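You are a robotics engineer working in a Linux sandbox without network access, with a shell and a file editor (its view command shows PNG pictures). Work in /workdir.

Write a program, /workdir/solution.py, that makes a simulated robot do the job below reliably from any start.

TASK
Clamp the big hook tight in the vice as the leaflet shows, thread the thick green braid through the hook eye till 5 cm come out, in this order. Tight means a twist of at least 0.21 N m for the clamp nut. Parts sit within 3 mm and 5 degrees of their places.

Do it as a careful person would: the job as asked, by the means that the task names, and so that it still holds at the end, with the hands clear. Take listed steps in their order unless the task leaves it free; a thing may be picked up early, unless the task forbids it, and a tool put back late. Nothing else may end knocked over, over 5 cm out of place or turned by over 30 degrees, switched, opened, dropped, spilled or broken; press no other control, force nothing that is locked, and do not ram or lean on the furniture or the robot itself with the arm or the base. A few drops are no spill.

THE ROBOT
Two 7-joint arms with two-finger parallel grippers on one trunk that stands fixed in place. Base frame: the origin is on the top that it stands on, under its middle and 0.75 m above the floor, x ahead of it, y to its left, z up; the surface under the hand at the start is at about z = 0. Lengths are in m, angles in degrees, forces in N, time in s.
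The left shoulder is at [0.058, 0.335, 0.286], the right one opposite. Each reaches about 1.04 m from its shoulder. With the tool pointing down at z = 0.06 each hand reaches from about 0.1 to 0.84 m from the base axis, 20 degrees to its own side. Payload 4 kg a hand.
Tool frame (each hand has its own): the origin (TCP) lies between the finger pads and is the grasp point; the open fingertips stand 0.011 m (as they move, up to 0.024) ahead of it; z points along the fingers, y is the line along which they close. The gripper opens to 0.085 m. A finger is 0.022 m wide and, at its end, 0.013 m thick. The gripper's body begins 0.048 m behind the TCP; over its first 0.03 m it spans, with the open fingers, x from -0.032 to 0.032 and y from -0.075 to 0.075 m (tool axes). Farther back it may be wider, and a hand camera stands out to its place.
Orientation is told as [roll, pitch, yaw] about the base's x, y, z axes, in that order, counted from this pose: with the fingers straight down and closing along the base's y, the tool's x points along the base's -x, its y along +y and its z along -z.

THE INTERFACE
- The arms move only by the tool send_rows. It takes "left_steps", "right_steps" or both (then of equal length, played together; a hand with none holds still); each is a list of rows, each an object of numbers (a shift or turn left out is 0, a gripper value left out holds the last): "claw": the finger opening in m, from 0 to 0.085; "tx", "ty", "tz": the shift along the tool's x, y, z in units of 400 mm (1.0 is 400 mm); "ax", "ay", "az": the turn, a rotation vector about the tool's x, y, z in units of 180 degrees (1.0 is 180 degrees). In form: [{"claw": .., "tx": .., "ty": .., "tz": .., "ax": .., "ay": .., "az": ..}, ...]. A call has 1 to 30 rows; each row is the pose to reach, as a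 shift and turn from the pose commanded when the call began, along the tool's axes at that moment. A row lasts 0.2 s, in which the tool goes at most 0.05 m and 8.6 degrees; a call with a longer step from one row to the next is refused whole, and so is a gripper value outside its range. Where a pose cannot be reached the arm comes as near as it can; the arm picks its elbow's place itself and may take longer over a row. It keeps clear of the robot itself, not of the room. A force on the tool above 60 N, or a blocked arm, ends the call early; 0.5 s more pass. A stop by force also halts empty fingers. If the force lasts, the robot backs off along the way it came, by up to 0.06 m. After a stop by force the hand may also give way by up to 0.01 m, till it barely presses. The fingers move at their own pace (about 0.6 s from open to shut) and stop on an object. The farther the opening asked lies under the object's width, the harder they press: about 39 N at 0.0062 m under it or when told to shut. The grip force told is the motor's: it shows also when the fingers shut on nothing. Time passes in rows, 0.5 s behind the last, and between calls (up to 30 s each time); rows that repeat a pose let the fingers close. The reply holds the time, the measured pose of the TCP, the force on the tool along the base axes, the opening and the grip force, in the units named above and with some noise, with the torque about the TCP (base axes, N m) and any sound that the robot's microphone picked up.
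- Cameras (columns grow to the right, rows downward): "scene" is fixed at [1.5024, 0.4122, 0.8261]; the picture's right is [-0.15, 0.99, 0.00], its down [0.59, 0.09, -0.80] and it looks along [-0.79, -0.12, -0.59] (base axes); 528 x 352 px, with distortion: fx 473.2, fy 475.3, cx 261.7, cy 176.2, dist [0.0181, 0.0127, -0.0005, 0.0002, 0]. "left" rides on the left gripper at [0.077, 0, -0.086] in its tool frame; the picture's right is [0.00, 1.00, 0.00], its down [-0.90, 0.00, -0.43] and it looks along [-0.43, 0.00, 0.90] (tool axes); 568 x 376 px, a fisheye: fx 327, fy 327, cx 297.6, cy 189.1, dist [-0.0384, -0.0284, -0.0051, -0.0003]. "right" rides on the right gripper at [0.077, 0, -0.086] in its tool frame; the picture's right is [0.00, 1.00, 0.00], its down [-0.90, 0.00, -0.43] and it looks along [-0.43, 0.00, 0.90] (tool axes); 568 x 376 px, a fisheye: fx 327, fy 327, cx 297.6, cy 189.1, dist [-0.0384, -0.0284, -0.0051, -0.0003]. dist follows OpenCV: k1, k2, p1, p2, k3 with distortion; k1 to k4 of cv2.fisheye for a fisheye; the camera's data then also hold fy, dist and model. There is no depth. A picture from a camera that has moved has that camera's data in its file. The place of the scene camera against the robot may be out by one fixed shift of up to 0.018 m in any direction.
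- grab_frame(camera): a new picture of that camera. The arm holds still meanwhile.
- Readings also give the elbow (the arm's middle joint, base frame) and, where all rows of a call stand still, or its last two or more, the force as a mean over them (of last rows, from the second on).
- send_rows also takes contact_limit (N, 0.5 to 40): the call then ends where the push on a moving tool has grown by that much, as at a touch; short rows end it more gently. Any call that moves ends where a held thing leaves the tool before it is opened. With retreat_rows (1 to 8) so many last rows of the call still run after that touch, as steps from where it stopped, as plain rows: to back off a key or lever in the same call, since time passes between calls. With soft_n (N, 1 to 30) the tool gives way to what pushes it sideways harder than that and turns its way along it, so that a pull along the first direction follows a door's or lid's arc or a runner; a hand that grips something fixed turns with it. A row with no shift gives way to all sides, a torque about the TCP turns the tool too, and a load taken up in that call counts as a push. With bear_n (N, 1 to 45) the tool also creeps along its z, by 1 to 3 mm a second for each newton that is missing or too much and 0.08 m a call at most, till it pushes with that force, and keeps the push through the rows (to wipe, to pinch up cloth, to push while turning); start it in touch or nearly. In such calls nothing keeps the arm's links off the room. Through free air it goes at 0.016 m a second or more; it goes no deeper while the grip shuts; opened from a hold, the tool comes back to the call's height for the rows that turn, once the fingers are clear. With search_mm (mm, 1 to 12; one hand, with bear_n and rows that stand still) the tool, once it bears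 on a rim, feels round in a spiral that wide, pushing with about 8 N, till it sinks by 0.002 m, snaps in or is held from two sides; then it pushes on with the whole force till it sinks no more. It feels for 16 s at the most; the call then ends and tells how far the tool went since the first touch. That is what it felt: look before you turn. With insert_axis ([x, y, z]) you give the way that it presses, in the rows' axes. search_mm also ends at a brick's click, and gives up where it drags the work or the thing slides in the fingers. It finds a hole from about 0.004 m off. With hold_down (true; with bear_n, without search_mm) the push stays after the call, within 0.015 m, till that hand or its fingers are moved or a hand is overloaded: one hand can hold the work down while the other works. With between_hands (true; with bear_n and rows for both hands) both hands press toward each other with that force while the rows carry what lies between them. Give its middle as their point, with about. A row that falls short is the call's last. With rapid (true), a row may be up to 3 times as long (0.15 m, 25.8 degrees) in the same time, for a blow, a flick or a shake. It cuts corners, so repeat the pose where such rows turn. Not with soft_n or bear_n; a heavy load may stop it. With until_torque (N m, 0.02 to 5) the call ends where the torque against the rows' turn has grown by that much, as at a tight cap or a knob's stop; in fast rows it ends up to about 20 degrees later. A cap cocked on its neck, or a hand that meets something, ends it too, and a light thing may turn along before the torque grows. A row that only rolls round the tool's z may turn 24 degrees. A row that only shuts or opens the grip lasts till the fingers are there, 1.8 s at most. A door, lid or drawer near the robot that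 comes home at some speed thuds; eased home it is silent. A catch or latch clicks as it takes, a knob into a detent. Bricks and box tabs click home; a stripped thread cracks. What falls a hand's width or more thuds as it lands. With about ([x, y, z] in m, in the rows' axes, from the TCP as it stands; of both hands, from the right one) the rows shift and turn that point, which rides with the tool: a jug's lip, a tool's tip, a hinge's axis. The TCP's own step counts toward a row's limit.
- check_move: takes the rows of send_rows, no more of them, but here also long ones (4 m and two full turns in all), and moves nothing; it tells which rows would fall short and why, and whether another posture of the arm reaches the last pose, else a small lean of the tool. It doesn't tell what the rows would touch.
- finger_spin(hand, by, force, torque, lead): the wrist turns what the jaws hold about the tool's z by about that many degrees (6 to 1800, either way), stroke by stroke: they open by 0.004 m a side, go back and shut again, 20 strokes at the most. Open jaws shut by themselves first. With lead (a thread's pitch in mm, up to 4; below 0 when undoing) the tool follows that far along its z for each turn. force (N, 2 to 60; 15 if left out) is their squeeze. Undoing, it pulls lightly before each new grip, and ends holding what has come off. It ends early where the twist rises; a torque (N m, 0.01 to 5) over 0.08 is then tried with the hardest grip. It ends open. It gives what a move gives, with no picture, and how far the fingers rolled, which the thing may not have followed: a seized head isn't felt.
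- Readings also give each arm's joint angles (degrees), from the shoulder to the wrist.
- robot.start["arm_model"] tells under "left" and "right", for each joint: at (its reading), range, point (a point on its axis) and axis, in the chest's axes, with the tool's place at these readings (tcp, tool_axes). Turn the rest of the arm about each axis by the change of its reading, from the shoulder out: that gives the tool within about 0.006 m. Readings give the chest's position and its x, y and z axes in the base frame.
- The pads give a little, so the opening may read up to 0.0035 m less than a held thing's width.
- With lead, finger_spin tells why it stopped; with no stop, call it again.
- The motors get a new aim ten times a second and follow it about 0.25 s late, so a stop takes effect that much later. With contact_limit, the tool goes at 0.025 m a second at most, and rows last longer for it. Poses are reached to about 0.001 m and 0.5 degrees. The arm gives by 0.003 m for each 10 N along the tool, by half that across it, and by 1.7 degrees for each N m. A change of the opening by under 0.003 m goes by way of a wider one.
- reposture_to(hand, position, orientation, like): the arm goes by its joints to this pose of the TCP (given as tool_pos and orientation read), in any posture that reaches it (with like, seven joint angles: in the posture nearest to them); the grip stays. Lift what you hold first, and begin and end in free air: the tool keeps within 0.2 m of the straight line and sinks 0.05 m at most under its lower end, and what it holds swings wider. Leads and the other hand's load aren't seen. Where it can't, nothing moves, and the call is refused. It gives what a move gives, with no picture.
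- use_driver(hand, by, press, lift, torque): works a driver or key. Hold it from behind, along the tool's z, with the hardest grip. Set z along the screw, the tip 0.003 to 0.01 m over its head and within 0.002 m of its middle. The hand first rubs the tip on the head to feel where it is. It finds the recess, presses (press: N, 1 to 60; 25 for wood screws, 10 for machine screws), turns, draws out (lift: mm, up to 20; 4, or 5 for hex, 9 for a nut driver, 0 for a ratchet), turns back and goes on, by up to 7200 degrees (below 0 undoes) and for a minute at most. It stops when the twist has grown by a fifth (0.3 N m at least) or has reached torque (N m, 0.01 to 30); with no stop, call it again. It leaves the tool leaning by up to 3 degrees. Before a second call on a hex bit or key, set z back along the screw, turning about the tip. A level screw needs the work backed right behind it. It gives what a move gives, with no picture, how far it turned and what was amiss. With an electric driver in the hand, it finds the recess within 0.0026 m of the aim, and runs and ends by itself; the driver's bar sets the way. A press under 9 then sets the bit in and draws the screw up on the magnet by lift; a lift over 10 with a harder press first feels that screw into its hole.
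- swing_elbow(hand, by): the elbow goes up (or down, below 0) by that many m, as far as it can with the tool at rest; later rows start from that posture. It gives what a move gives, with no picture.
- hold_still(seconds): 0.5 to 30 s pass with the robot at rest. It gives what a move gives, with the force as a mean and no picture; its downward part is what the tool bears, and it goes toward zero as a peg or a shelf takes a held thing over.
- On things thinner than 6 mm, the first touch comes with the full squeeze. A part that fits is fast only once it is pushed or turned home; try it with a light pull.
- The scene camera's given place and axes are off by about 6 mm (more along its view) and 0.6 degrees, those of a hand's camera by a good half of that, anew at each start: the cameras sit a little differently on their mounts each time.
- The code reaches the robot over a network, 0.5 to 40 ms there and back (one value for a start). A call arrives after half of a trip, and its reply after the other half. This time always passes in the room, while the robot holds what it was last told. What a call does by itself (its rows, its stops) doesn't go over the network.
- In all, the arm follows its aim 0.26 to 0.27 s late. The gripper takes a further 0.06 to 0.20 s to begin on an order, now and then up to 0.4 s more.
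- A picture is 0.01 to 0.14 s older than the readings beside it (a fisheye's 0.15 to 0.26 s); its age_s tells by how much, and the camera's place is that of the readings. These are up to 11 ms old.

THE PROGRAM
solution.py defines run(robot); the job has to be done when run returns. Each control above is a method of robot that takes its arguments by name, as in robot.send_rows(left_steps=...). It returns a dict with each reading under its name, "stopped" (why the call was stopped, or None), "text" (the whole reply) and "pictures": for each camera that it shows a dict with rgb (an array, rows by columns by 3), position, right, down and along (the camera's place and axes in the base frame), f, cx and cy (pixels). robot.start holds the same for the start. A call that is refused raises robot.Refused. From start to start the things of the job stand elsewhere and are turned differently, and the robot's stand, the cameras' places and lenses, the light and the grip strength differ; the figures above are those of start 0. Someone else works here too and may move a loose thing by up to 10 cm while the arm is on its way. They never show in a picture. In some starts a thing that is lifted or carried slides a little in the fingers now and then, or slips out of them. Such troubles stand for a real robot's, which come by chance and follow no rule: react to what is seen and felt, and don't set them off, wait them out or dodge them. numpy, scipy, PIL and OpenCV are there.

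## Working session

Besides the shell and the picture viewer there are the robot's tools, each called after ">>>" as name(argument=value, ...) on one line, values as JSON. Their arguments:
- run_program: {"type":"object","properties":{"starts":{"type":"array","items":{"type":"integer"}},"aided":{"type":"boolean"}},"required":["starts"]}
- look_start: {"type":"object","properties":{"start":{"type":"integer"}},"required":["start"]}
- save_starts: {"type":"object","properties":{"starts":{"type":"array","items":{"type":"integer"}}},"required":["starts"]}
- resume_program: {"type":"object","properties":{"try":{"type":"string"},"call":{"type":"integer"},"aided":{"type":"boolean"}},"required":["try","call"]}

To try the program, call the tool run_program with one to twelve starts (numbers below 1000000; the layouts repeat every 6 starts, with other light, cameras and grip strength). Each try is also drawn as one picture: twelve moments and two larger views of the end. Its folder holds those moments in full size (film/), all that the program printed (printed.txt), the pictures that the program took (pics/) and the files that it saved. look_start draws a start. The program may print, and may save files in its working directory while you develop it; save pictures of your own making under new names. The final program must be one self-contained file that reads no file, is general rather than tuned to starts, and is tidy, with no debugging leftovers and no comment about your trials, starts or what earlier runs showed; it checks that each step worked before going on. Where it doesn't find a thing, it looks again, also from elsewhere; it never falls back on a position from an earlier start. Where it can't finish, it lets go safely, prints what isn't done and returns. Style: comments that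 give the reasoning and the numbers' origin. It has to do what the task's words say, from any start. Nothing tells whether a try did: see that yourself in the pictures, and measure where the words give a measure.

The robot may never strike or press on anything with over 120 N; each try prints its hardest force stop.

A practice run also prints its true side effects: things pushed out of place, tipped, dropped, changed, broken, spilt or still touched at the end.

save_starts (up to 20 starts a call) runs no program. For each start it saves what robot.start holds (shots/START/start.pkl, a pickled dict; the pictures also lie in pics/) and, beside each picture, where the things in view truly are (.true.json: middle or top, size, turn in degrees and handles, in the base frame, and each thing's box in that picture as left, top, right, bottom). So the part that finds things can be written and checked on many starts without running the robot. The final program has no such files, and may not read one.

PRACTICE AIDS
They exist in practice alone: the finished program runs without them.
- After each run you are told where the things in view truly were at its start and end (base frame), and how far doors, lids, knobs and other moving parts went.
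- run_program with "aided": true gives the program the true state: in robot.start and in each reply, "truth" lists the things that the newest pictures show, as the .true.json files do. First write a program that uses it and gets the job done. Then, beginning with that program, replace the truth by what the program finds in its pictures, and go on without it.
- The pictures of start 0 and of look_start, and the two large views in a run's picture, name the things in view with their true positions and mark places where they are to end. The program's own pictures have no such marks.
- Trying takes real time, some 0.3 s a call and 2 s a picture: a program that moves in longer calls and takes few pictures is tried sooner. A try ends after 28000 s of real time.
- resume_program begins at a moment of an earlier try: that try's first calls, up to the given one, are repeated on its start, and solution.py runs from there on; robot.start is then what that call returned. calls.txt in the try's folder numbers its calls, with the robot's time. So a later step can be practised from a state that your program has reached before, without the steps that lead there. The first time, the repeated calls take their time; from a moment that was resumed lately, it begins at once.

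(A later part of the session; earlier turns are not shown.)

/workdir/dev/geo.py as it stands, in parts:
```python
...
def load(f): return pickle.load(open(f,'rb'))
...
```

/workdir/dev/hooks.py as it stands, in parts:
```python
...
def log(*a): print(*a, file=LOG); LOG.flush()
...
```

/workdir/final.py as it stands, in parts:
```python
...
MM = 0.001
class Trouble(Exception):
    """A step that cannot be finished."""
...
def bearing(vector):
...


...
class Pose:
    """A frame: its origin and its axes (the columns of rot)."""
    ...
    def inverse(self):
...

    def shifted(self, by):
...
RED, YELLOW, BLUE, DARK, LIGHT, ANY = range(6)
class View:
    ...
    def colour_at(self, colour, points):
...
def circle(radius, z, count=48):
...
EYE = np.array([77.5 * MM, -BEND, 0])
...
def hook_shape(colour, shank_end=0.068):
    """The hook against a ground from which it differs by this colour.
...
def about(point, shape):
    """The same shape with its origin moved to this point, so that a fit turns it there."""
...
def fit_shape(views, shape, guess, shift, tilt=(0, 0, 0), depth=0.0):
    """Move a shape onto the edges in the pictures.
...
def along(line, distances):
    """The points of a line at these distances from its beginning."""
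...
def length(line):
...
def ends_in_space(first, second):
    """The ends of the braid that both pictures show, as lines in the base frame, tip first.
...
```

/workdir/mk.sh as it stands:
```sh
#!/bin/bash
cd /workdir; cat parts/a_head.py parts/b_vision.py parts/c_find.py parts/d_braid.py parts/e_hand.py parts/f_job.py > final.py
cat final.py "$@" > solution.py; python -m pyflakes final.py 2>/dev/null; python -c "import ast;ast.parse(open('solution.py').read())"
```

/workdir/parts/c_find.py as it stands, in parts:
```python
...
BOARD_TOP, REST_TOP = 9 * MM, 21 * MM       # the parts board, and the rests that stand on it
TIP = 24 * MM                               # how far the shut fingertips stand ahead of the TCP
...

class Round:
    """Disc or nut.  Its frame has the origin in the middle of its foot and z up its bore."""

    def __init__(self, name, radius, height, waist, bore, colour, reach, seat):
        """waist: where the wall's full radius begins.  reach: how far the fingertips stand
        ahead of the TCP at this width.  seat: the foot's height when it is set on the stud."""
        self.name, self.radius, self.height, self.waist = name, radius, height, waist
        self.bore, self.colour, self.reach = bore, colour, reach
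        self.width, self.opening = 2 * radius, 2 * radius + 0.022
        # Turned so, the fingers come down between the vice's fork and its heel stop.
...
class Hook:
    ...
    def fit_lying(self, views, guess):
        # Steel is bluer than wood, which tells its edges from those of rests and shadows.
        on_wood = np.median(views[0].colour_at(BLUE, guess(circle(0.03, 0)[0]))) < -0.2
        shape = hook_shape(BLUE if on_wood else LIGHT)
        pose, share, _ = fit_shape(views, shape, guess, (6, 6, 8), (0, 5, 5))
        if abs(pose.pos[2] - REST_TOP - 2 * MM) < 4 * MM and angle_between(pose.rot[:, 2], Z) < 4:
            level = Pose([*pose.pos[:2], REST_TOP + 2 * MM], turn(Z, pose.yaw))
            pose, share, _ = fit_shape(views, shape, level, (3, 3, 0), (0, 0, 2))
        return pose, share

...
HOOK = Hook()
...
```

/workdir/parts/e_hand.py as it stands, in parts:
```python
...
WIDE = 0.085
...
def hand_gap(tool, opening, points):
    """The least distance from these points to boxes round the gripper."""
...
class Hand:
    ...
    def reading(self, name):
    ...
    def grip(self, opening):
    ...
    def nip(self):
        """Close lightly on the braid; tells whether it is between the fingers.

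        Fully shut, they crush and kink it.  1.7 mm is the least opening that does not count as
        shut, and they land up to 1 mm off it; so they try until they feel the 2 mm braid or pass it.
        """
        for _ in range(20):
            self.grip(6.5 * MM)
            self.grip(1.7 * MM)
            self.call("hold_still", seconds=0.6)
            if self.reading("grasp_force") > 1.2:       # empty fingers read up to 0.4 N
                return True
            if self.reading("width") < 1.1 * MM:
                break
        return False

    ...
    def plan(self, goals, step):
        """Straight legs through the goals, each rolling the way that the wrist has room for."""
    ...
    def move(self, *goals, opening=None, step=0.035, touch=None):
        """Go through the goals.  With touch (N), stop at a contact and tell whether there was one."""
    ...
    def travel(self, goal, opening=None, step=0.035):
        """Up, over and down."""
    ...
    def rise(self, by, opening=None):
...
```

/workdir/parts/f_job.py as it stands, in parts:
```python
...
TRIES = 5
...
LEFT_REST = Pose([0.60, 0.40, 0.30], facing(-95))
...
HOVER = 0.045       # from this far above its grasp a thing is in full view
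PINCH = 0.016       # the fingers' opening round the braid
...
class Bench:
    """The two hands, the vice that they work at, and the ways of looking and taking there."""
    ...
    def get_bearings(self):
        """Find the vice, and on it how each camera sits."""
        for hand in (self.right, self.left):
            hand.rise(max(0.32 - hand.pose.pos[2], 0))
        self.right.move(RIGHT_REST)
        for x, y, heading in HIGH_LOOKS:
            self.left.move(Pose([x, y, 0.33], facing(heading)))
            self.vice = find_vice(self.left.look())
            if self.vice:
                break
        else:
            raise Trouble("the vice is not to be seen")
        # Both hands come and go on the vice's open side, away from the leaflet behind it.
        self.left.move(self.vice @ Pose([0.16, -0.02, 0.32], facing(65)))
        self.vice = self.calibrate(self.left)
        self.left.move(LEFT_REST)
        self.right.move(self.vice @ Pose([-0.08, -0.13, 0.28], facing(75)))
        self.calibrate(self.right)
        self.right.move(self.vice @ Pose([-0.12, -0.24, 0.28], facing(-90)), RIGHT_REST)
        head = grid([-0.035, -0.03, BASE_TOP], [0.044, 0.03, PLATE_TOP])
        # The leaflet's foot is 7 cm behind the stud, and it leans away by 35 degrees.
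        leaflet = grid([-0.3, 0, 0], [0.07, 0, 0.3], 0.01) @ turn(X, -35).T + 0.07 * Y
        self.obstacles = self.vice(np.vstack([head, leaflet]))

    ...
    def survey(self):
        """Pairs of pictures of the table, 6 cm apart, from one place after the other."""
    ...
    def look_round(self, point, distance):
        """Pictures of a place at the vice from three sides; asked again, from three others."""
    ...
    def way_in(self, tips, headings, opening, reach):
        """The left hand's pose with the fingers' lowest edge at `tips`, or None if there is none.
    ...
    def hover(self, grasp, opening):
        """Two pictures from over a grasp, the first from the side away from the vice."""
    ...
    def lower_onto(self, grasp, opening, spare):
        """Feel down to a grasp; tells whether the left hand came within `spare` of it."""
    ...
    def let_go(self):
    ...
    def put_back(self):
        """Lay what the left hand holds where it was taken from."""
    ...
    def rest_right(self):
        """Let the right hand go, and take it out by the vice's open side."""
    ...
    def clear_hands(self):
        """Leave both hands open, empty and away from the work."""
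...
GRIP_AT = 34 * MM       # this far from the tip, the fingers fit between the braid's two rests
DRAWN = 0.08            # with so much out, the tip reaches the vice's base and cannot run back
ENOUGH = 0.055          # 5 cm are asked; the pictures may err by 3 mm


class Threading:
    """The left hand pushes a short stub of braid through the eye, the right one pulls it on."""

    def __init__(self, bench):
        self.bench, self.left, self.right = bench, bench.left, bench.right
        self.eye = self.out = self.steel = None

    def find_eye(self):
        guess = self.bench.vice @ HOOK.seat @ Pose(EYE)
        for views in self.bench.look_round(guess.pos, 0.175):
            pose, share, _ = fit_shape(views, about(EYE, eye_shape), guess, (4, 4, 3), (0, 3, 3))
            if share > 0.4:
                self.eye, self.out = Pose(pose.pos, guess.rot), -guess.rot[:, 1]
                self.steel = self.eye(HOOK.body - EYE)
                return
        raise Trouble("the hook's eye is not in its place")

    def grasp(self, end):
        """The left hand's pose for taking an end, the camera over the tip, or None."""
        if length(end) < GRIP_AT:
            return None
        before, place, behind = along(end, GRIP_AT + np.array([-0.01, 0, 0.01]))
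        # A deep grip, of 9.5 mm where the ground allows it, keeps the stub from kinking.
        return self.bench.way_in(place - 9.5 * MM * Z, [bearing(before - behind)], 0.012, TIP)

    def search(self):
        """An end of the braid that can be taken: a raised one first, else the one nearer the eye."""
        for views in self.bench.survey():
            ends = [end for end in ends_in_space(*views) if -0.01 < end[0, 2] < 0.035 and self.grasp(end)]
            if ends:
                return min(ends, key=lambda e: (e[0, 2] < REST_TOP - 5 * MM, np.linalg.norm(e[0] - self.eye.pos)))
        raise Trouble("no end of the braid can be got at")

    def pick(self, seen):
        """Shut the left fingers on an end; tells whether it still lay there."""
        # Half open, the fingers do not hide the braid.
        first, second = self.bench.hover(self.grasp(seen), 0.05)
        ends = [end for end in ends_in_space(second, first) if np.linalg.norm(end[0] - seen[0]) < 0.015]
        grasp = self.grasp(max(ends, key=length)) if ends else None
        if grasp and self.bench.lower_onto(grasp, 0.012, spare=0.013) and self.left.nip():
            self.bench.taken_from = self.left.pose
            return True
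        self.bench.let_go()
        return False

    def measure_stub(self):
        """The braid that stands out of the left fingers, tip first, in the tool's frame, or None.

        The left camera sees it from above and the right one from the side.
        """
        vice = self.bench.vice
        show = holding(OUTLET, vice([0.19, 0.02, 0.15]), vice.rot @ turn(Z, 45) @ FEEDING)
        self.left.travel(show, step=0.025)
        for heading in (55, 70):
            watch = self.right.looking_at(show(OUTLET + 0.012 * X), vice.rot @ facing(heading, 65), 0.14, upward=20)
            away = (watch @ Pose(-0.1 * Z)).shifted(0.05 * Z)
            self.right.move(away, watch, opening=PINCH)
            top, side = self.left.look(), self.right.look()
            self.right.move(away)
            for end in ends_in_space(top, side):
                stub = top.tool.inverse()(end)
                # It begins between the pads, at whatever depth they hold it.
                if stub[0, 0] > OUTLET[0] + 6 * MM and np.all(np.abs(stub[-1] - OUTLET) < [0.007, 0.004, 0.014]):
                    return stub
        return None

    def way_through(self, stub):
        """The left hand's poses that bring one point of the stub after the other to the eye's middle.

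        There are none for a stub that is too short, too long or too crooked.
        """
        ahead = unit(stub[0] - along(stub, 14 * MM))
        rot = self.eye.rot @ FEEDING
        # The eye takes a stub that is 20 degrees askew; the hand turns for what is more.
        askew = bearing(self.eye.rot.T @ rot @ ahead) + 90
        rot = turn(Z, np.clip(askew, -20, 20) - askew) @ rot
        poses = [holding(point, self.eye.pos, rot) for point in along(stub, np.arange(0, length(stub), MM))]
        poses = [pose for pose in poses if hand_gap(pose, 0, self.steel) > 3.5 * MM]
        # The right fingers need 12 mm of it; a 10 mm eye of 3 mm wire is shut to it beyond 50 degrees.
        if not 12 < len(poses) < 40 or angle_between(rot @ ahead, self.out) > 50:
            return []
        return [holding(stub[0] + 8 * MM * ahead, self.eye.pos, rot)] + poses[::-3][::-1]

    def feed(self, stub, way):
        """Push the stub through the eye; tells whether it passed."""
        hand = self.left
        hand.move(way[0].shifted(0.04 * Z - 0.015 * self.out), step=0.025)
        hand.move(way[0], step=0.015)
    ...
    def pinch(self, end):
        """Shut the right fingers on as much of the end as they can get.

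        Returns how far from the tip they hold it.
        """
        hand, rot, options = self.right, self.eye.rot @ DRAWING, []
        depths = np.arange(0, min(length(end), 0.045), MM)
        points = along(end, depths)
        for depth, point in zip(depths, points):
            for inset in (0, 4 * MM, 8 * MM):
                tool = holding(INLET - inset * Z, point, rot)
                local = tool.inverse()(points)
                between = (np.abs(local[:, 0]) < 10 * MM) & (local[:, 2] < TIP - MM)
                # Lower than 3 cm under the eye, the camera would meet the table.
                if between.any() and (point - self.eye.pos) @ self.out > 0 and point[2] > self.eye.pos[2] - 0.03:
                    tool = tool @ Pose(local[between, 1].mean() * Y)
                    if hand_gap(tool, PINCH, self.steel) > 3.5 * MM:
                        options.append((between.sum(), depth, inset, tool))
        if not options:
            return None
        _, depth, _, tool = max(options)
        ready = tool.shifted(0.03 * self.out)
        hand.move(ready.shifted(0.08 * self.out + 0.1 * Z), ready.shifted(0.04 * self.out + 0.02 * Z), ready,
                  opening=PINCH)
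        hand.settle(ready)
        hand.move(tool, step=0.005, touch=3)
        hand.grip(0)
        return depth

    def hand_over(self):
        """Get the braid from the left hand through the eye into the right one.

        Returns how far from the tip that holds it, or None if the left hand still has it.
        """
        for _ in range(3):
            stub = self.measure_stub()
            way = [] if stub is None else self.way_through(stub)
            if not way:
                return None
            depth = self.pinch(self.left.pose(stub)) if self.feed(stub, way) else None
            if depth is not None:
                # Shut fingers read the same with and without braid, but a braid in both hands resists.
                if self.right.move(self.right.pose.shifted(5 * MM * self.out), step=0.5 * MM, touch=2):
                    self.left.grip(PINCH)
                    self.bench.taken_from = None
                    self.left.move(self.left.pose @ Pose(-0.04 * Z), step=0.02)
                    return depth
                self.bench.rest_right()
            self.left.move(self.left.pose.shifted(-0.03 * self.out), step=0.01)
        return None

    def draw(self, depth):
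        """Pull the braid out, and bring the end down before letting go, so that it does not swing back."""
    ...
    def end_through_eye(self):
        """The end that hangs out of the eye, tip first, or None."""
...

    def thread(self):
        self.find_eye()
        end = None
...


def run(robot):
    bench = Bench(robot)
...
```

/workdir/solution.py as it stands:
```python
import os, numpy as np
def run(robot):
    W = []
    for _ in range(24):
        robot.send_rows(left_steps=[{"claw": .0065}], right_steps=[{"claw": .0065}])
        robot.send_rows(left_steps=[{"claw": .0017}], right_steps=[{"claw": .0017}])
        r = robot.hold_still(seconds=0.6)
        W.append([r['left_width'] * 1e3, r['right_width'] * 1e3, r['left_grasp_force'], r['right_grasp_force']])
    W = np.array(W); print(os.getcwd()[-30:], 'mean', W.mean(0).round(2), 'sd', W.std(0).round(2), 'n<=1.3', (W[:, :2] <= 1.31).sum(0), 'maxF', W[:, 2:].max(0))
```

>>> run_program(starts=[0,2,3,4,5,6,12,13,24,29], aided=true)

```text
start 0: the program ran to its end; ended at 90 s after 72 calls; force stops 0; side effects: none; picture: runs/020_start0/film.png
truly, at the start (base frame, m): big hook middle [0.658, 0.279, 0.023], turned 40.0 degrees; clamp disc middle [0.746, 0.354, 0.015], turned 40.0 degrees; clamp nut middle [0.8, 0.399, 0.019], turned 40.0 degrees; thick green braid middle [0.634, 0.391, 0.012]; hook eye top [0.705, 0.294, 0.023], turned 40.0 degrees; rubber stamp middle [0.431, 0.629, 0.039], turned 135.0 degrees; vice leaflet middle [0.24, 0.184, 0.133], turned 45.0 degrees; lid middle [0.279, 0.633, 0.059], turned 45.0 degrees; batch card middle [0.527, 0.647, 0.0], turned 45.0 degrees; tying vice middle [0.495, 0.177, 0.053], turned 45.0 degrees; kitchen scale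 middle [0.417, 0.445, 0.009], turned 45.0 degrees; batch card middle [0.601, 0.566, 0.0], turned 49.0 degrees; ink pad middle [0.453, 0.742, 0.008], turned 45.0 degrees; kitchen scale tare button middle [0.517, 0.423, 0.019], slid to -0.0 (shut 0.0, open 0.002); rig tub middle [0.279, 0.633, 0.03], turned 45.0 degrees; ink pad lid middle [0.401, 0.794, 0.016], turned to 180.0 degrees (shut 0.0, open 180.0)
truly, at the end (base frame, m): big hook middle [0.658, 0.279, 0.023], turned 40.0 degrees; clamp disc middle [0.746, 0.354, 0.015], turned 40.0 degrees; clamp nut middle [0.8, 0.399, 0.019], turned 40.0 degrees; thick green braid middle [0.634, 0.391, 0.012]; hook eye top [0.705, 0.294, 0.023], turned 40.0 degrees; rubber stamp middle [0.431, 0.629, 0.039], turned 135.0 degrees; vice leaflet middle [0.24, 0.184, 0.133], turned 45.0 degrees; lid middle [0.279, 0.633, 0.059], turned 45.0 degrees; batch card middle [0.527, 0.647, 0.0], turned 45.0 degrees; tying vice middle [0.495, 0.177, 0.053], turned 45.0 degrees; kitchen scale middle [0.417, 0.445, 0.009], turned 45.0 degrees; batch card middle [0.601, 0.566, 0.0], turned 49.0 degrees; ink pad middle [0.453, 0.742, 0.008], turned 45.0 degrees; kitchen scale tare button middle [0.517, 0.423, 0.019], slid to -0.0 (shut 0.0, open 0.002); rig tub middle [0.279, 0.633, 0.03], turned 45.0 degrees; ink pad lid middle [0.401, 0.794, 0.016], turned to 180.0 degrees (shut 0.0, open 180.0)
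truly, parts that move: kitchen scale tare button slides from 0 (shut) to 2 (open) mm: -0 at the start, -0 to -0 on the way, -0 at the end; ink pad lid turns from 0 (shut) to 180 (open) degrees: 180 at the start, 180 to 180 on the way, 180 at the end
/workdir/runs/020_start0 mean [1.6  1.85 0.08 0.07] sd [0.54 0.57 0.07 0.07] n<=1.3 [10  6] maxF [0.2 0.2]

start 2: the program ran to its end; ended at 91 s after 72 calls; force stops 0; side effects: none; picture: runs/020_start2/film.png
truly, at the start (base frame, m): big hook middle [0.674, 0.281, 0.023], turned 45.0 degrees; clamp disc middle [0.755, 0.362, 0.015], turned 45.0 degrees; clamp nut middle [0.805, 0.412, 0.019], turned 45.0 degrees; thick green braid middle [0.64, 0.39, 0.012]; hook eye top [0.719, 0.299, 0.023], turned 45.0 degrees; vice leaflet middle [0.241, 0.162, 0.133], turned 46.0 degrees; tying vice middle [0.495, 0.177, 0.053], turned 45.0 degrees; rubber stamp middle [0.431, 0.629, 0.039], turned 135.0 degrees; kitchen scale tare button middle [0.517, 0.423, 0.019], slid to -0.0 (shut 0.0, open 0.002); kitchen scale middle [0.417, 0.445, 0.009], turned 45.0 degrees; lid middle [0.279, 0.633, 0.059], turned 45.0 degrees; batch card middle [0.527, 0.647, 0.0], turned 45.0 degrees; batch card middle [0.601, 0.566, 0.0], turned 49.0 degrees; rig tub middle [0.279, 0.633, 0.03], turned 45.0 degrees; ink pad middle [0.453, 0.742, 0.008], turned 45.0 degrees; ink pad lid middle [0.401, 0.794, 0.016], turned to 180.0 degrees (shut 0.0, open 180.0)
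truly, at the end (base frame, m): big hook middle [0.674, 0.281, 0.023], turned 45.0 degrees; clamp disc middle [0.755, 0.362, 0.015], turned 45.0 degrees; clamp nut middle [0.805, 0.412, 0.019], turned 45.0 degrees; thick green braid middle [0.64, 0.39, 0.012]; hook eye top [0.719, 0.299, 0.023], turned 45.0 degrees; vice leaflet middle [0.241, 0.162, 0.133], turned 46.0 degrees; tying vice middle [0.495, 0.177, 0.053], turned 45.0 degrees; rubber stamp middle [0.431, 0.629, 0.039], turned 135.0 degrees; kitchen scale tare button middle [0.517, 0.423, 0.019], slid to -0.0 (shut 0.0, open 0.002); kitchen scale middle [0.417, 0.445, 0.009], turned 45.0 degrees; lid middle [0.279, 0.633, 0.059], turned 45.0 degrees; batch card middle [0.527, 0.647, 0.0], turned 45.0 degrees; batch card middle [0.601, 0.566, 0.0], turned 49.0 degrees; rig tub middle [0.279, 0.633, 0.03], turned 45.0 degrees; ink pad middle [0.453, 0.742, 0.008], turned 45.0 degrees; ink pad lid middle [0.401, 0.794, 0.016], turned to 180.0 degrees (shut 0.0, open 180.0)
truly, parts that move: kitchen scale tare button slides from 0 (shut) to 2 (open) mm: -0 at the start, -0 to -0 on the way, -0 at the end; ink pad lid turns from 0 (shut) to 180 (open) degrees: 180 at the start, 180 to 180 on the way, 180 at the end
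/workdir/runs/020_start2 mean [1.78 1.6  0.06 0.06] sd [0.62 0.64 0.05 0.06] n<=1.3 [ 6 10] maxF [0.1 0.2]

start 3: the program ran to its end; ended at 92 s after 72 calls; force stops 0; side effects: none; picture: runs/020_start3/film.png
truly, at the start (base frame, m): big hook middle [0.659, 0.254, 0.023], turned 44.0 degrees; clamp disc middle [0.742, 0.334, 0.015], turned 44.0 degrees; clamp nut middle [0.792, 0.383, 0.019], turned 44.0 degrees; thick green braid middle [0.627, 0.364, 0.012]; hook eye top [0.704, 0.272, 0.023], turned 44.0 degrees; kitchen scale middle [0.417, 0.445, 0.009], turned 45.0 degrees; kitchen scale tare button middle [0.517, 0.423, 0.019], slid to -0.0 (shut 0.0, open 0.002); vice leaflet middle [0.222, 0.18, 0.133], turned 40.0 degrees; rubber stamp middle [0.431, 0.629, 0.039], turned 135.0 degrees; tying vice middle [0.495, 0.177, 0.053], turned 45.0 degrees; lid middle [0.279, 0.633, 0.059], turned 45.0 degrees; batch card middle [0.601, 0.566, 0.0], turned 49.0 degrees; rig tub middle [0.279, 0.633, 0.03], turned 45.0 degrees; batch card middle [0.527, 0.647, 0.0], turned 45.0 degrees; vice parts board middle [0.675, 0.346, 0.011], turned 44.0 degrees
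truly, at the end (base frame, m): big hook middle [0.659, 0.254, 0.023], turned 44.0 degrees; clamp disc middle [0.742, 0.334, 0.015], turned 44.0 degrees; clamp nut middle [0.792, 0.383, 0.019], turned 44.0 degrees; thick green braid middle [0.627, 0.364, 0.012]; hook eye top [0.704, 0.272, 0.023], turned 44.0 degrees; kitchen scale middle [0.417, 0.445, 0.009], turned 45.0 degrees; kitchen scale tare button middle [0.517, 0.423, 0.019], slid to -0.0 (shut 0.0, open 0.002); vice leaflet middle [0.222, 0.18, 0.133], turned 40.0 degrees; rubber stamp middle [0.431, 0.629, 0.039], turned 135.0 degrees; tying vice middle [0.495, 0.177, 0.053], turned 45.0 degrees; lid middle [0.279, 0.633, 0.059], turned 45.0 degrees; batch card middle [0.601, 0.566, 0.0], turned 49.0 degrees; rig tub middle [0.279, 0.633, 0.03], turned 45.0 degrees; batch card middle [0.527, 0.647, 0.0], turned 45.0 degrees; vice parts board middle [0.675, 0.346, 0.011], turned 44.0 degrees
truly, parts that move: kitchen scale tare button slides from 0 (shut) to 2 (open) mm: -0 at the start, -0 to -0 on the way, -0 at the end
/workdir/runs/020_start3 mean [1.31 1.42 0.07 0.05] sd [0.56 0.54 0.06 0.06] n<=1.3 [14 13] maxF [0.2 0.2]

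start 4: the program ran to its end; ended at 89 s after 72 calls; force stops 0; side effects: none; picture: runs/020_start4/film.png
truly, at the start (base frame, m): big hook middle [0.657, 0.269, 0.023], turned 41.0 degrees; clamp disc middle [0.745, 0.344, 0.015], turned 41.0 degrees; clamp nut middle [0.798, 0.39, 0.019], turned 41.0 degrees; thick green braid middle [0.632, 0.38, 0.012]; hook eye top [0.704, 0.284, 0.023], turned 41.0 degrees; kitchen scale middle [0.417, 0.445, 0.009], turned 45.0 degrees; kitchen scale tare button middle [0.517, 0.423, 0.019], slid to -0.0 (shut 0.0, open 0.002); vice leaflet middle [0.246, 0.169, 0.133], turned 48.0 degrees; rubber stamp middle [0.431, 0.629, 0.039], turned 135.0 degrees; lid middle [0.279, 0.633, 0.059], turned 45.0 degrees; tying vice middle [0.495, 0.177, 0.053], turned 45.0 degrees; rig tub middle [0.279, 0.633, 0.03], turned 45.0 degrees; batch card middle [0.601, 0.566, 0.0], turned 49.0 degrees; batch card middle [0.527, 0.647, 0.0], turned 45.0 degrees; vice parts board middle [0.678, 0.36, 0.011], turned 41.0 degrees; hook box lid middle [0.124, 0.51, 0.029], turned to -0.0 degrees (shut 0.0, open 160.0)
truly, at the end (base frame, m): big hook middle [0.657, 0.269, 0.023], turned 41.0 degrees; clamp disc middle [0.745, 0.344, 0.015], turned 41.0 degrees; clamp nut middle [0.798, 0.39, 0.019], turned 41.0 degrees; thick green braid middle [0.632, 0.38, 0.012]; hook eye top [0.704, 0.284, 0.023], turned 41.0 degrees; kitchen scale middle [0.417, 0.445, 0.009], turned 45.0 degrees; kitchen scale tare button middle [0.517, 0.423, 0.019], slid to -0.0 (shut 0.0, open 0.002); vice leaflet middle [0.246, 0.169, 0.133], turned 48.0 degrees; rubber stamp middle [0.431, 0.629, 0.039], turned 135.0 degrees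; lid middle [0.279, 0.633, 0.059], turned 45.0 degrees; tying vice middle [0.495, 0.177, 0.053], turned 45.0 degrees; rig tub middle [0.279, 0.633, 0.03], turned 45.0 degrees; batch card middle [0.601, 0.566, 0.0], turned 49.0 degrees; batch card middle [0.527, 0.647, 0.0], turned 45.0 degrees; vice parts board middle [0.678, 0.36, 0.011], turned 41.0 degrees; hook box lid middle [0.124, 0.51, 0.029], turned to -0.0 degrees (shut 0.0, open 160.0)
truly, parts that move: kitchen scale tare button slides from 0 (shut) to 2 (open) mm: -0 at the start, -0 to -0 on the way, -0 at the end; hook box lid turns from 0 (shut) to 160 (open) degrees: -0 at the start, -0 to -0 on the way, -0 at the end
/workdir/runs/020_start4 mean [1.54 1.33 0.07 0.05] sd [0.6  0.57 0.06 0.05] n<=1.3 [11 15] maxF [0.2 0.1]

start 5: the program ran to its end; ended at 89 s after 72 calls; force stops 0; side effects: none; picture: runs/020_start5/film.png
truly, at the start (base frame, m): big hook middle [0.677, 0.264, 0.023], turned 43.0 degrees; clamp disc middle [0.761, 0.344, 0.015], turned 43.0 degrees; clamp nut middle [0.812, 0.392, 0.019], turned 43.0 degrees; thick green braid middle [0.646, 0.374, 0.012]; hook eye top [0.723, 0.281, 0.023], turned 43.0 degrees; lid middle [0.279, 0.633, 0.059], turned 45.0 degrees; vice leaflet middle [0.23, 0.176, 0.133], turned 48.0 degrees; rubber stamp middle [0.431, 0.629, 0.039], turned 135.0 degrees; kitchen scale middle [0.417, 0.445, 0.009], turned 45.0 degrees; tying vice middle [0.495, 0.177, 0.053], turned 45.0 degrees; rig tub middle [0.279, 0.633, 0.03], turned 45.0 degrees; kitchen scale tare button middle [0.517, 0.423, 0.019], slid to -0.0 (shut 0.0, open 0.002); batch card middle [0.527, 0.647, 0.0], turned 45.0 degrees; batch card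 middle [0.601, 0.566, 0.0], turned 49.0 degrees; ink pad middle [0.453, 0.742, 0.008], turned 45.0 degrees; ink pad lid middle [0.401, 0.794, 0.016], turned to 180.0 degrees (shut 0.0, open 180.0)
truly, at the end (base frame, m): big hook middle [0.677, 0.264, 0.023], turned 43.0 degrees; clamp disc middle [0.761, 0.344, 0.015], turned 43.0 degrees; clamp nut middle [0.812, 0.392, 0.019], turned 43.0 degrees; thick green braid middle [0.646, 0.374, 0.012]; hook eye top [0.723, 0.281, 0.023], turned 43.0 degrees; lid middle [0.279, 0.633, 0.059], turned 45.0 degrees; vice leaflet middle [0.23, 0.176, 0.133], turned 48.0 degrees; rubber stamp middle [0.431, 0.629, 0.039], turned 135.0 degrees; kitchen scale middle [0.417, 0.445, 0.009], turned 45.0 degrees; tying vice middle [0.495, 0.177, 0.053], turned 45.0 degrees; rig tub middle [0.279, 0.633, 0.03], turned 45.0 degrees; kitchen scale tare button middle [0.517, 0.423, 0.019], slid to -0.0 (shut 0.0, open 0.002); batch card middle [0.527, 0.647, 0.0], turned 45.0 degrees; batch card middle [0.601, 0.566, 0.0], turned 49.0 degrees; ink pad middle [0.453, 0.742, 0.008], turned 45.0 degrees; ink pad lid middle [0.401, 0.794, 0.016], turned to 180.0 degrees (shut 0.0, open 180.0)
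truly, parts that move: kitchen scale tare button slides from 0 (shut) to 2 (open) mm: -0 at the start, -0 to -0 on the way, -0 at the end; ink pad lid turns from 0 (shut) to 180 (open) degrees: 180 at the start, 180 to 180 on the way, 180 at the end
/workdir/runs/020_start5 mean [1.62 1.78 0.05 0.07] sd [0.64 0.57 0.06 0.06] n<=1.3 [10  8] maxF [0.2 0.2]

start 6: the program ran to its end; ended at 91 s after 72 calls; force stops 0; side effects: none; picture: runs/020_start6/film.png
truly, at the start (base frame, m): big hook middle [0.658, 0.279, 0.023], turned 40.0 degrees; clamp disc middle [0.746, 0.354, 0.015], turned 40.0 degrees; clamp nut middle [0.8, 0.399, 0.019], turned 40.0 degrees; thick green braid middle [0.634, 0.391, 0.012]; hook eye top [0.705, 0.294, 0.023], turned 40.0 degrees; vice leaflet middle [0.24, 0.184, 0.133], turned 45.0 degrees; tying vice middle [0.495, 0.177, 0.053], turned 45.0 degrees; kitchen scale middle [0.417, 0.445, 0.009], turned 45.0 degrees; kitchen scale tare button middle [0.517, 0.423, 0.019], slid to -0.0 (shut 0.0, open 0.002); rubber stamp middle [0.431, 0.629, 0.039], turned 135.0 degrees; lid middle [0.279, 0.633, 0.059], turned 45.0 degrees; rig tub middle [0.279, 0.633, 0.03], turned 45.0 degrees; batch card middle [0.601, 0.566, 0.0], turned 49.0 degrees; batch card middle [0.527, 0.647, 0.0], turned 45.0 degrees; vice parts board middle [0.68, 0.37, 0.011], turned 40.0 degrees; ink pad middle [0.453, 0.742, 0.008], turned 45.0 degrees
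truly, at the end (base frame, m): big hook middle [0.658, 0.279, 0.023], turned 40.0 degrees; clamp disc middle [0.746, 0.354, 0.015], turned 40.0 degrees; clamp nut middle [0.8, 0.399, 0.019], turned 40.0 degrees; thick green braid middle [0.634, 0.391, 0.012]; hook eye top [0.705, 0.294, 0.023], turned 40.0 degrees; vice leaflet middle [0.24, 0.184, 0.133], turned 45.0 degrees; tying vice middle [0.495, 0.177, 0.053], turned 45.0 degrees; kitchen scale middle [0.417, 0.445, 0.009], turned 45.0 degrees; kitchen scale tare button middle [0.517, 0.423, 0.019], slid to -0.0 (shut 0.0, open 0.002); rubber stamp middle [0.431, 0.629, 0.039], turned 135.0 degrees; lid middle [0.279, 0.633, 0.059], turned 45.0 degrees; rig tub middle [0.279, 0.633, 0.03], turned 45.0 degrees; batch card middle [0.601, 0.566, 0.0], turned 49.0 degrees; batch card middle [0.527, 0.647, 0.0], turned 45.0 degrees; vice parts board middle [0.68, 0.37, 0.011], turned 40.0 degrees; hook box lid middle [0.124, 0.51, 0.029], turned to -0.0 degrees (shut 0.0, open 160.0)
truly, parts that move: kitchen scale tare button slides from 0 (shut) to 2 (open) mm: -0 at the start, -0 to -0 on the way, -0 at the end; hook box lid turns from 0 (shut) to 160 (open) degrees: -0 at the start, -0 to -0 on the way, -0 at the end
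/workdir/runs/020_start6 mean [1.72 1.63 0.05 0.07] sd [0.57 0.67 0.06 0.07] n<=1.3 [9 9] maxF [0.2 0.2]

start 12: the program ran to its end; ended at 89 s after 72 calls; force stops 0; side effects: none; picture: runs/020_start12/film.png
truly, at the start (base frame, m): big hook middle [0.658, 0.279, 0.023], turned 40.0 degrees; clamp disc middle [0.746, 0.354, 0.015], turned 40.0 degrees; clamp nut middle [0.8, 0.399, 0.019], turned 40.0 degrees; thick green braid middle [0.634, 0.391, 0.012]; hook eye top [0.705, 0.294, 0.023], turned 40.0 degrees; kitchen scale middle [0.417, 0.445, 0.009], turned 45.0 degrees; kitchen scale tare button middle [0.517, 0.423, 0.019], slid to -0.0 (shut 0.0, open 0.002); rubber stamp middle [0.431, 0.629, 0.039], turned 135.0 degrees; lid middle [0.279, 0.633, 0.059], turned 45.0 degrees; vice leaflet middle [0.24, 0.184, 0.133], turned 45.0 degrees; batch card middle [0.601, 0.566, 0.0], turned 49.0 degrees; batch card middle [0.527, 0.647, 0.0], turned 45.0 degrees; rig tub middle [0.279, 0.633, 0.03], turned 45.0 degrees; tying vice middle [0.495, 0.177, 0.053], turned 45.0 degrees; ink pad middle [0.453, 0.742, 0.008], turned 45.0 degrees; vice parts board middle [0.68, 0.37, 0.011], turned 40.0 degrees
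truly, at the end (base frame, m): big hook middle [0.658, 0.279, 0.023], turned 40.0 degrees; clamp disc middle [0.746, 0.354, 0.015], turned 40.0 degrees; clamp nut middle [0.8, 0.399, 0.019], turned 40.0 degrees; thick green braid middle [0.634, 0.391, 0.012]; hook eye top [0.705, 0.294, 0.023], turned 40.0 degrees; kitchen scale middle [0.417, 0.445, 0.009], turned 45.0 degrees; kitchen scale tare button middle [0.517, 0.423, 0.019], slid to -0.0 (shut 0.0, open 0.002); rubber stamp middle [0.431, 0.629, 0.039], turned 135.0 degrees; lid middle [0.279, 0.633, 0.059], turned 45.0 degrees; vice leaflet middle [0.24, 0.184, 0.133], turned 45.0 degrees; batch card middle [0.601, 0.566, 0.0], turned 49.0 degrees; batch card middle [0.527, 0.647, 0.0], turned 45.0 degrees; rig tub middle [0.279, 0.633, 0.03], turned 45.0 degrees; tying vice middle [0.495, 0.177, 0.053], turned 45.0 degrees; ink pad middle [0.453, 0.742, 0.008], turned 45.0 degrees; vice parts board middle [0.68, 0.37, 0.011], turned 40.0 degrees
truly, parts that move: kitchen scale tare button slides from 0 (shut) to 2 (open) mm: -0 at the start, -0 to -0 on the way, -0 at the end
/workdir/runs/020_start12 mean [1.77 1.65 0.07 0.07] sd [0.61 0.52 0.06 0.06] n<=1.3 [7 7] maxF [0.2 0.2]

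start 13: the program ran to its end; ended at 91 s after 72 calls; force stops 0; side effects: none; picture: runs/020_start13/film.png
truly, at the start (base frame, m): big hook middle [0.67, 0.288, 0.023], turned 44.0 degrees; clamp disc middle [0.752, 0.368, 0.015], turned 44.0 degrees; clamp nut middle [0.803, 0.417, 0.019], turned 44.0 degrees; thick green braid middle [0.637, 0.397, 0.012]; hook eye top [0.715, 0.305, 0.023], turned 44.0 degrees; vice leaflet middle [0.227, 0.182, 0.133], turned 38.0 degrees; tying vice middle [0.495, 0.177, 0.053], turned 45.0 degrees; kitchen scale tare button middle [0.517, 0.423, 0.019], slid to -0.0 (shut 0.0, open 0.002); kitchen scale middle [0.417, 0.445, 0.009], turned 45.0 degrees; rubber stamp middle [0.431, 0.629, 0.039], turned 135.0 degrees; lid middle [0.279, 0.633, 0.059], turned 45.0 degrees; batch card middle [0.601, 0.566, 0.0], turned 49.0 degrees; rig tub middle [0.279, 0.633, 0.03], turned 45.0 degrees; batch card middle [0.527, 0.647, 0.0], turned 45.0 degrees; vice parts board middle [0.685, 0.38, 0.011], turned 44.0 degrees
truly, at the end (base frame, m): big hook middle [0.67, 0.288, 0.023], turned 44.0 degrees; clamp disc middle [0.752, 0.368, 0.015], turned 44.0 degrees; clamp nut middle [0.803, 0.417, 0.019], turned 44.0 degrees; thick green braid middle [0.637, 0.397, 0.012]; hook eye top [0.715, 0.305, 0.023], turned 44.0 degrees; vice leaflet middle [0.227, 0.182, 0.133], turned 38.0 degrees; tying vice middle [0.495, 0.177, 0.053], turned 45.0 degrees; kitchen scale tare button middle [0.517, 0.423, 0.019], slid to -0.0 (shut 0.0, open 0.002); kitchen scale middle [0.417, 0.445, 0.009], turned 45.0 degrees; rubber stamp middle [0.431, 0.629, 0.039], turned 135.0 degrees; lid middle [0.279, 0.633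, 0.059], turned 45.0 degrees; batch card middle [0.601, 0.566, 0.0], turned 49.0 degrees; rig tub middle [0.279, 0.633, 0.03], turned 45.0 degrees; batch card middle [0.527, 0.647, 0.0], turned 45.0 degrees; vice parts board middle [0.685, 0.38, 0.011], turned 44.0 degrees
truly, parts that move: kitchen scale tare button slides from 0 (shut) to 2 (open) mm: -0 at the start, -0 to -0 on the way, -0 at the end
/workdir/runs/020_start13 mean [1.52 1.35 0.04 0.07] sd [0.55 0.63 0.05 0.06] n<=1.3 [10 14] maxF [0.1 0.2]

start 24: the program ran to its end; ended at 91 s after 72 calls; force stops 0; side effects: none; picture: runs/020_start24/film.png
truly, at the start (base frame, m): big hook middle [0.658, 0.279, 0.023], turned 40.0 degrees; clamp disc middle [0.746, 0.354, 0.015], turned 40.0 degrees; clamp nut middle [0.8, 0.399, 0.019], turned 40.0 degrees; thick green braid middle [0.634, 0.391, 0.012]; hook eye top [0.705, 0.294, 0.023], turned 40.0 degrees; vice leaflet middle [0.24, 0.184, 0.133], turned 45.0 degrees; tying vice middle [0.495, 0.177, 0.053], turned 45.0 degrees; lid middle [0.279, 0.633, 0.059], turned 45.0 degrees; rubber stamp middle [0.431, 0.629, 0.039], turned 135.0 degrees; kitchen scale middle [0.417, 0.445, 0.009], turned 45.0 degrees; rig tub middle [0.279, 0.633, 0.03], turned 45.0 degrees; kitchen scale tare button middle [0.517, 0.423, 0.019], slid to -0.0 (shut 0.0, open 0.002); batch card middle [0.527, 0.647, 0.0], turned 45.0 degrees; ink pad middle [0.453, 0.742, 0.008], turned 45.0 degrees; batch card middle [0.601, 0.566, 0.0], turned 49.0 degrees; hook box lid middle [0.124, 0.51, 0.029], turned to -0.0 degrees (shut 0.0, open 160.0)
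truly, at the end (base frame, m): big hook middle [0.658, 0.279, 0.023], turned 40.0 degrees; clamp disc middle [0.746, 0.354, 0.015], turned 40.0 degrees; clamp nut middle [0.8, 0.399, 0.019], turned 40.0 degrees; thick green braid middle [0.634, 0.391, 0.012]; hook eye top [0.705, 0.294, 0.023], turned 40.0 degrees; vice leaflet middle [0.24, 0.184, 0.133], turned 45.0 degrees; tying vice middle [0.495, 0.177, 0.053], turned 45.0 degrees; lid middle [0.279, 0.633, 0.059], turned 45.0 degrees; rubber stamp middle [0.431, 0.629, 0.039], turned 135.0 degrees; kitchen scale middle [0.417, 0.445, 0.009], turned 45.0 degrees; rig tub middle [0.279, 0.633, 0.03], turned 45.0 degrees; kitchen scale tare button middle [0.517, 0.423, 0.019], slid to -0.0 (shut 0.0, open 0.002); batch card middle [0.527, 0.647, 0.0], turned 45.0 degrees; ink pad middle [0.453, 0.742, 0.008], turned 45.0 degrees; batch card middle [0.601, 0.566, 0.0], turned 49.0 degrees; hook box lid middle [0.124, 0.51, 0.029], turned to -0.0 degrees (shut 0.0, open 160.0)
truly, parts that move: kitchen scale tare button slides from 0 (shut) to 2 (open) mm: -0 at the start, -0 to -0 on the way, -0 at the end; hook box lid turns from 0 (shut) to 160 (open) degrees: -0 at the start, -0 to -0 on the way, -0 at the end
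/workdir/runs/020_start24 mean [1.58 1.71 0.05 0.09] sd [0.69 0.57 0.06 0.07] n<=1.3 [12  8] maxF [0.2 0.2]

start 29: the program ran to its end; ended at 88 s after 72 calls; force stops 0; side effects: none; picture: runs/020_start29/film.png
truly, at the start (base frame, m): big hook middle [0.677, 0.264, 0.023], turned 43.0 degrees; clamp disc middle [0.761, 0.344, 0.015], turned 43.0 degrees; clamp nut middle [0.812, 0.392, 0.019], turned 43.0 degrees; thick green braid middle [0.646, 0.374, 0.012]; hook eye top [0.723, 0.281, 0.023], turned 43.0 degrees; vice leaflet middle [0.23, 0.176, 0.133], turned 48.0 degrees; tying vice middle [0.495, 0.177, 0.053], turned 45.0 degrees; lid middle [0.279, 0.633, 0.059], turned 45.0 degrees; rubber stamp middle [0.431, 0.629, 0.039], turned 135.0 degrees; kitchen scale middle [0.417, 0.445, 0.009], turned 45.0 degrees; rig tub middle [0.279, 0.633, 0.03], turned 45.0 degrees; kitchen scale tare button middle [0.517, 0.423, 0.019], slid to -0.0 (shut 0.0, open 0.002); batch card middle [0.527, 0.647, 0.0], turned 45.0 degrees; ink pad middle [0.453, 0.742, 0.008], turned 45.0 degrees; batch card middle [0.601, 0.566, 0.0], turned 49.0 degrees; ink pad lid middle [0.401, 0.794, 0.016], turned to 180.0 degrees (shut 0.0, open 180.0)
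truly, at the end (base frame, m): big hook middle [0.677, 0.264, 0.023], turned 43.0 degrees; clamp disc middle [0.761, 0.344, 0.015], turned 43.0 degrees; clamp nut middle [0.812, 0.392, 0.019], turned 43.0 degrees; thick green braid middle [0.646, 0.374, 0.012]; hook eye top [0.723, 0.281, 0.023], turned 43.0 degrees; vice leaflet middle [0.23, 0.176, 0.133], turned 48.0 degrees; tying vice middle [0.495, 0.177, 0.053], turned 45.0 degrees; lid middle [0.279, 0.633, 0.059], turned 45.0 degrees; rubber stamp middle [0.431, 0.629, 0.039], turned 135.0 degrees; kitchen scale middle [0.417, 0.445, 0.009], turned 45.0 degrees; rig tub middle [0.279, 0.633, 0.03], turned 45.0 degrees; kitchen scale tare button middle [0.517, 0.423, 0.019], slid to -0.0 (shut 0.0, open 0.002); batch card middle [0.527, 0.647, 0.0], turned 45.0 degrees; ink pad middle [0.453, 0.742, 0.008], turned 45.0 degrees; batch card middle [0.601, 0.566, 0.0], turned 49.0 degrees; ink pad lid middle [0.401, 0.794, 0.016], turned to 180.0 degrees (shut 0.0, open 180.0)
truly, parts that move: kitchen scale tare button slides from 0 (shut) to 2 (open) mm: -0 at the start, -0 to -0 on the way, -0 at the end; ink pad lid turns from 0 (shut) to 180 (open) degrees: 180 at the start, 180 to 180 on the way, 180 at the end
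/workdir/runs/020_start29 mean [1.85 1.64 0.04 0.05] sd [0.58 0.54 0.05 0.06] n<=1.3 [ 5 10] maxF [0.1 0.2]
```

```bash
cd /workdir; cp -r parts parts_019; python - <<'E'
import re
p='parts/e_hand.py'; s=open(p).read()
s=s.replace('''        for _ in range(20):
            self.grip(6.5 * MM)''','''        for _ in range(30):
            self.grip(6.5 * MM)''')
s=s.replace('''            if self.reading("width") < 1.1 * MM:''','''            if self.reading("width") < 0.9 * MM:''')
open(p,'w').write(s)

p='parts/f_job.py'; s=open(p).read()
a=s.index('class Threading:'); b=s.index('    def measure_stub(self):')
s=s[:a]+'''class Threading:
    """The left hand pushes a short stub of braid through the eye, the right one pulls it on."""

    def __init__(self, bench):
        self.bench, self.left, self.right = bench, bench.left, bench.right
        self.eye = self.out = self.steel = None
        self.rests = None       # a frame on the braid's rests: z along the fingers, x toward the tip
        self.tried = []         # the tips of the ends that the hand has gone for

    def find_eye(self):
        guess = self.bench.vice @ HOOK.seat @ Pose(EYE)
        for views in self.bench.look_round(guess.pos, 0.175):
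            pose, share, _ = fit_shape(views, about(EYE, eye_shape), guess, (4, 4, 3), (0, 3, 3))
            if share > 0.4:
                self.eye, self.out = Pose(pose.pos, guess.rot), -guess.rot[:, 1]
                self.steel = self.eye(HOOK.body - EYE)
                return
        raise Trouble("the hook's eye is not in its place")

    def grasp(self, end):
        """The left hand's pose for taking an end, the camera over the tip, or None."""
        if length(end) < GRIP_AT:
            return None
        before, place, behind = along(end, GRIP_AT + np.array([-0.01, 0, 0.01]))
        return self.bench.way_in(place - DEPTH * Z, [bearing(before - behind)], 0.012, TIP)

    def search(self):
        """An end of the braid that can be taken: a raised one first, else the one tried least."""
        def rank(end):
            tries = sum(np.linalg.norm(end[0] - tip) < 0.02 for tip in self.tried)
            return tries - 2 * raised(end), np.linalg.norm(end[0] - self.eye.pos)

        for views in self.bench.survey():
            # An end is taken from the board, or from as low as the table: never from another thing's top.
            ends = [end for end in ends_in_space(*views) if self.grasp(end)
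                    and -0.012 < end[0, 2] < (0.035 if on_wood(views[1], end[0], 0.012) else 0.016)]
            if ends:
                return min(ends, key=rank)
        raise Trouble("no end of the braid can be got at")

    def note_rests(self, end):
        """An end that is raised when the braid is first seen lies on its rests."""
        if not self.tried and raised(end):
            self.rests = Pose([*along(end, GRIP_AT)[:2], REST_TOP + MM], self.grasp(end).rot)

    def pick(self, seen):
        """Take an end with the left hand; returns how deep the pads hold it, or None."""
        self.note_rests(seen)
        # Half open, the fingers do not hide the braid.
        first, second = self.bench.hover(self.grasp(seen), 0.05)
        end = max((end for end in ends_in_space(second, first)
                   if np.linalg.norm(end[0] - seen[0]) < 0.02 and self.grasp(end)), key=length, default=None)
        if end is not None:
            self.note_rests(end)
        self.tried.append(seen[0])
        if end is None or not self.bench.lower_onto(self.grasp(end), 0.012, spare=DEPTH + 3 * MM):
            self.left.rise(HOVER)
            return None
        depth = max(TIP - self.left.pose.inverse()(along(end, GRIP_AT))[2], MM)
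        # The fingertips' very edge holds only under the full squeeze.
        if depth < DEPTH / 2 or not self.left.nip():
            self.left.grip(0)
        self.bench.taken_from = self.left.pose
        return depth

    def lay_on_rests(self, depth):
        """Drag the end onto its rests from behind, so that the braid trails straight, and let go."""
        hand, goal = self.left, self.rests @ Pose((depth - TIP) * Z)
        behind, over = (goal @ Pose(-back * X - 0.018 * Z) for back in (0.08, 0))
        up = hand.pose.shifted(max(behind.pos[2] - hand.pose.pos[2], 0) * Z)
        # The less of the braid hangs from the fingers the better, so they stay low if the vice allows it.
        if all(hand_gap(pose, 0, self.bench.obstacles) > 0.015 for pose in hand.plan([up, behind], 0.02)):
            hand.move(up, behind, step=0.02)
        else:
            hand.travel(behind, step=0.025)
        hand.move(over, step=0.015)
        hand.move(goal, step=0.005, touch=4)
        self.bench.let_go()

'''+s[b:]
s=s.replace('''DRAWN = 0.08 ''','''DEPTH = 8 * MM          # of the braid between the pads; the rests leave 13 mm under it
DRAWN = 0.08 ''')
s=s.replace('''ENOUGH = 0.055          # 5 cm are asked; the pictures may err by 3 mm
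''','''ENOUGH = 0.055          # 5 cm are asked; the pictures may err by 3 mm


def raised(end):
    """Whether an end lies nearer to the height of the rests than to that of the board."""
    return bool(along(end, np.linspace(0, GRIP_AT))[:, 2].mean() > (BOARD_TOP + REST_TOP) / 2 + MM)
''')
s=s.replace('''        """Shut the right fingers on as much of the end as they can get.

        Returns how far from the tip they hold it.
        """''','''        """Take as much of the end with the right fingers as they can get.

        Returns how far from the tip they hold it, or None if they have missed it.
        """''')
s=s.replace('''        hand.move(tool, step=0.005, touch=3)
        hand.grip(0)
        return depth
''','''        hand.move(tool, step=0.005, touch=3)
        if hand.nip():
            return depth
        self.bench.rest_right()
        return None
''')
a=s.index('            if depth is not None:\n                # Shut fingers'); b=s.index('            self.left.move(self.left.pose.shifted(-0.03 * self.out), step=0.01)')
s=s[:a]+'''            if depth is not None:
                self.left.grip(PINCH)
                self.bench.taken_from = None
                self.left.move(self.left.pose @ Pose(-0.04 * Z), step=0.02)
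                return depth
'''+s[b:]
a=s.index('    def thread(self):'); b=s.index('def run(robot):')
s=s[:a]+'''    def bring_end(self):
        """Get an end through the eye into the right hand; returns how far from the tip that holds it."""
        depth = self.pick(self.search())
        if depth is None:
            return None
        # Taken from flat ground the braid creeps out of the fingertips, so it goes by way of its rests.
        held_at = self.hand_over() if depth >= DEPTH / 2 or not self.rests else None
        if held_at is None:
            self.bench.rest_right()
            if self.rests:
                self.lay_on_rests(depth)
            else:
                self.bench.put_back()
        return held_at

    def thread(self):
        self.find_eye()
        end, unseen = None, False       # what hangs out of the eye, and whether that may have changed
        for _ in range(3 * TRIES):
            try:
                if unseen:
                    self.bench.let_go()
                    self.bench.rest_right()
                    end, unseen = self.end_through_eye(), False
                if end is not None and np.linalg.norm(end[0] - self.eye.pos) > ENOUGH:
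                    return
                held_at = self.bring_end() if end is None else self.pinch(end)
                if held_at is not None:
                    self.draw(held_at)
                unseen = held_at is not None or end is not None
            except Slipped:
                print("The braid slipped out of the fingers.")
                unseen = True
        raise Trouble("the braid does not stay in the eye")


'''+s[b:]
open(p,'w').write(s)

p='parts/c_find.py'; s=open(p).read()
s=s.replace('''        on_wood = np.median(views[0].colour_at(BLUE, guess(circle(0.03, 0)[0]))) < -0.2
        shape = hook_shape(BLUE if on_wood else LIGHT)''','''        shape = hook_shape(BLUE if on_wood(views[0], guess.pos, 0.03) else LIGHT)''')
s=s.replace('''class Round:
''','''def on_wood(view, place, radius):
    """Whether the ground round a place has the board's colour: blue -0.55, where the table has 0.1."""
    return np.median(view.colour_at(BLUE, place + circle(radius, 0)[0])) < -0.2


class Round:
''')
open(p,'w').write(s)
E
cat > dev/base.py <<'E'

import glob, os
def load_bench(robot):
    """Bench with the calibration of an earlier run on this start."""
    tag = os.path.basename(os.getcwd()).split('_', 1)[1].split('_')[0]
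    for f in sorted(glob.glob('/workdir/runs/*_%s/state.pkl' % tag), reverse=True):
        if f[14:17] >= '015' and 'MOUNT' in open(f.replace('state.pkl', 'log.txt')).read() and (s := pickle.load(open(f, 'rb')))['obstacles'] is not None: break
    else: raise SystemError('no state for ' + os.getcwd())
    log('state from', f)
    robot.start.setdefault('arm_model', s['model'])
    if 'left' not in (robot.start.get('pictures') or {}) or 'right' not in robot.start['pictures']:
        robot.start['pictures'] = {k: dict(right=X, down=Y, along=Z, position=Z) for k in ('left', 'right')}
    b = Bench(robot); b.left.mount, b.right.mount = (Pose(*m) for m in s['mounts']); b.vice = Pose(*s['vice']); b.obstacles = s['obstacles']
    return b
E
./mk.sh dev/hooks.py; grep -n "STEP tighten" runs/015_start*/log.txt; for s in 25 26 29; do grep -n "" runs/015_start$s/calls.txt | sed -n '2p;$p' | cut -c1-100; done
```

```text
runs/015_start24/log.txt:193:STEP tighten  -> None #189
runs/015_start25/log.txt:195:STEP tighten  -> None #191
runs/015_start26/log.txt:195:STEP tighten  -> None #191
runs/015_start27/log.txt:191:STEP tighten  -> None #187
runs/015_start28/log.txt:236:STEP tighten  -> None #231
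runs/015_start29/log.txt:195:STEP tighten  -> None #191
2:2 2.3 s send_rows
435:435 779.9 s send_rows
2:2 2.0 s send_rows
536:536 899.1 s send_rows
2:2 1.9 s send_rows
418:418 748.0 s send_rows
```

```bash
cd /workdir; python - <<'E'
p='parts/f_job.py'; s=open(p).read()
s=s.replace('''        if self.vice:
            self.rest_right()
        if self.taken_from:
            self.put_back()
        self.left.travel(LEFT_REST, opening=WIDE)
''','''        try:
            if self.vice:
                self.rest_right()
            if self.taken_from:
                self.put_back()
            self.left.travel(LEFT_REST, opening=WIDE)
        except Slipped:         # braid that clung to a pad has come off
            self.clear_hands()
''')
open(p,'w').write(s)
E
./mk.sh dev/hooks.py
```

```text
(no output)
```

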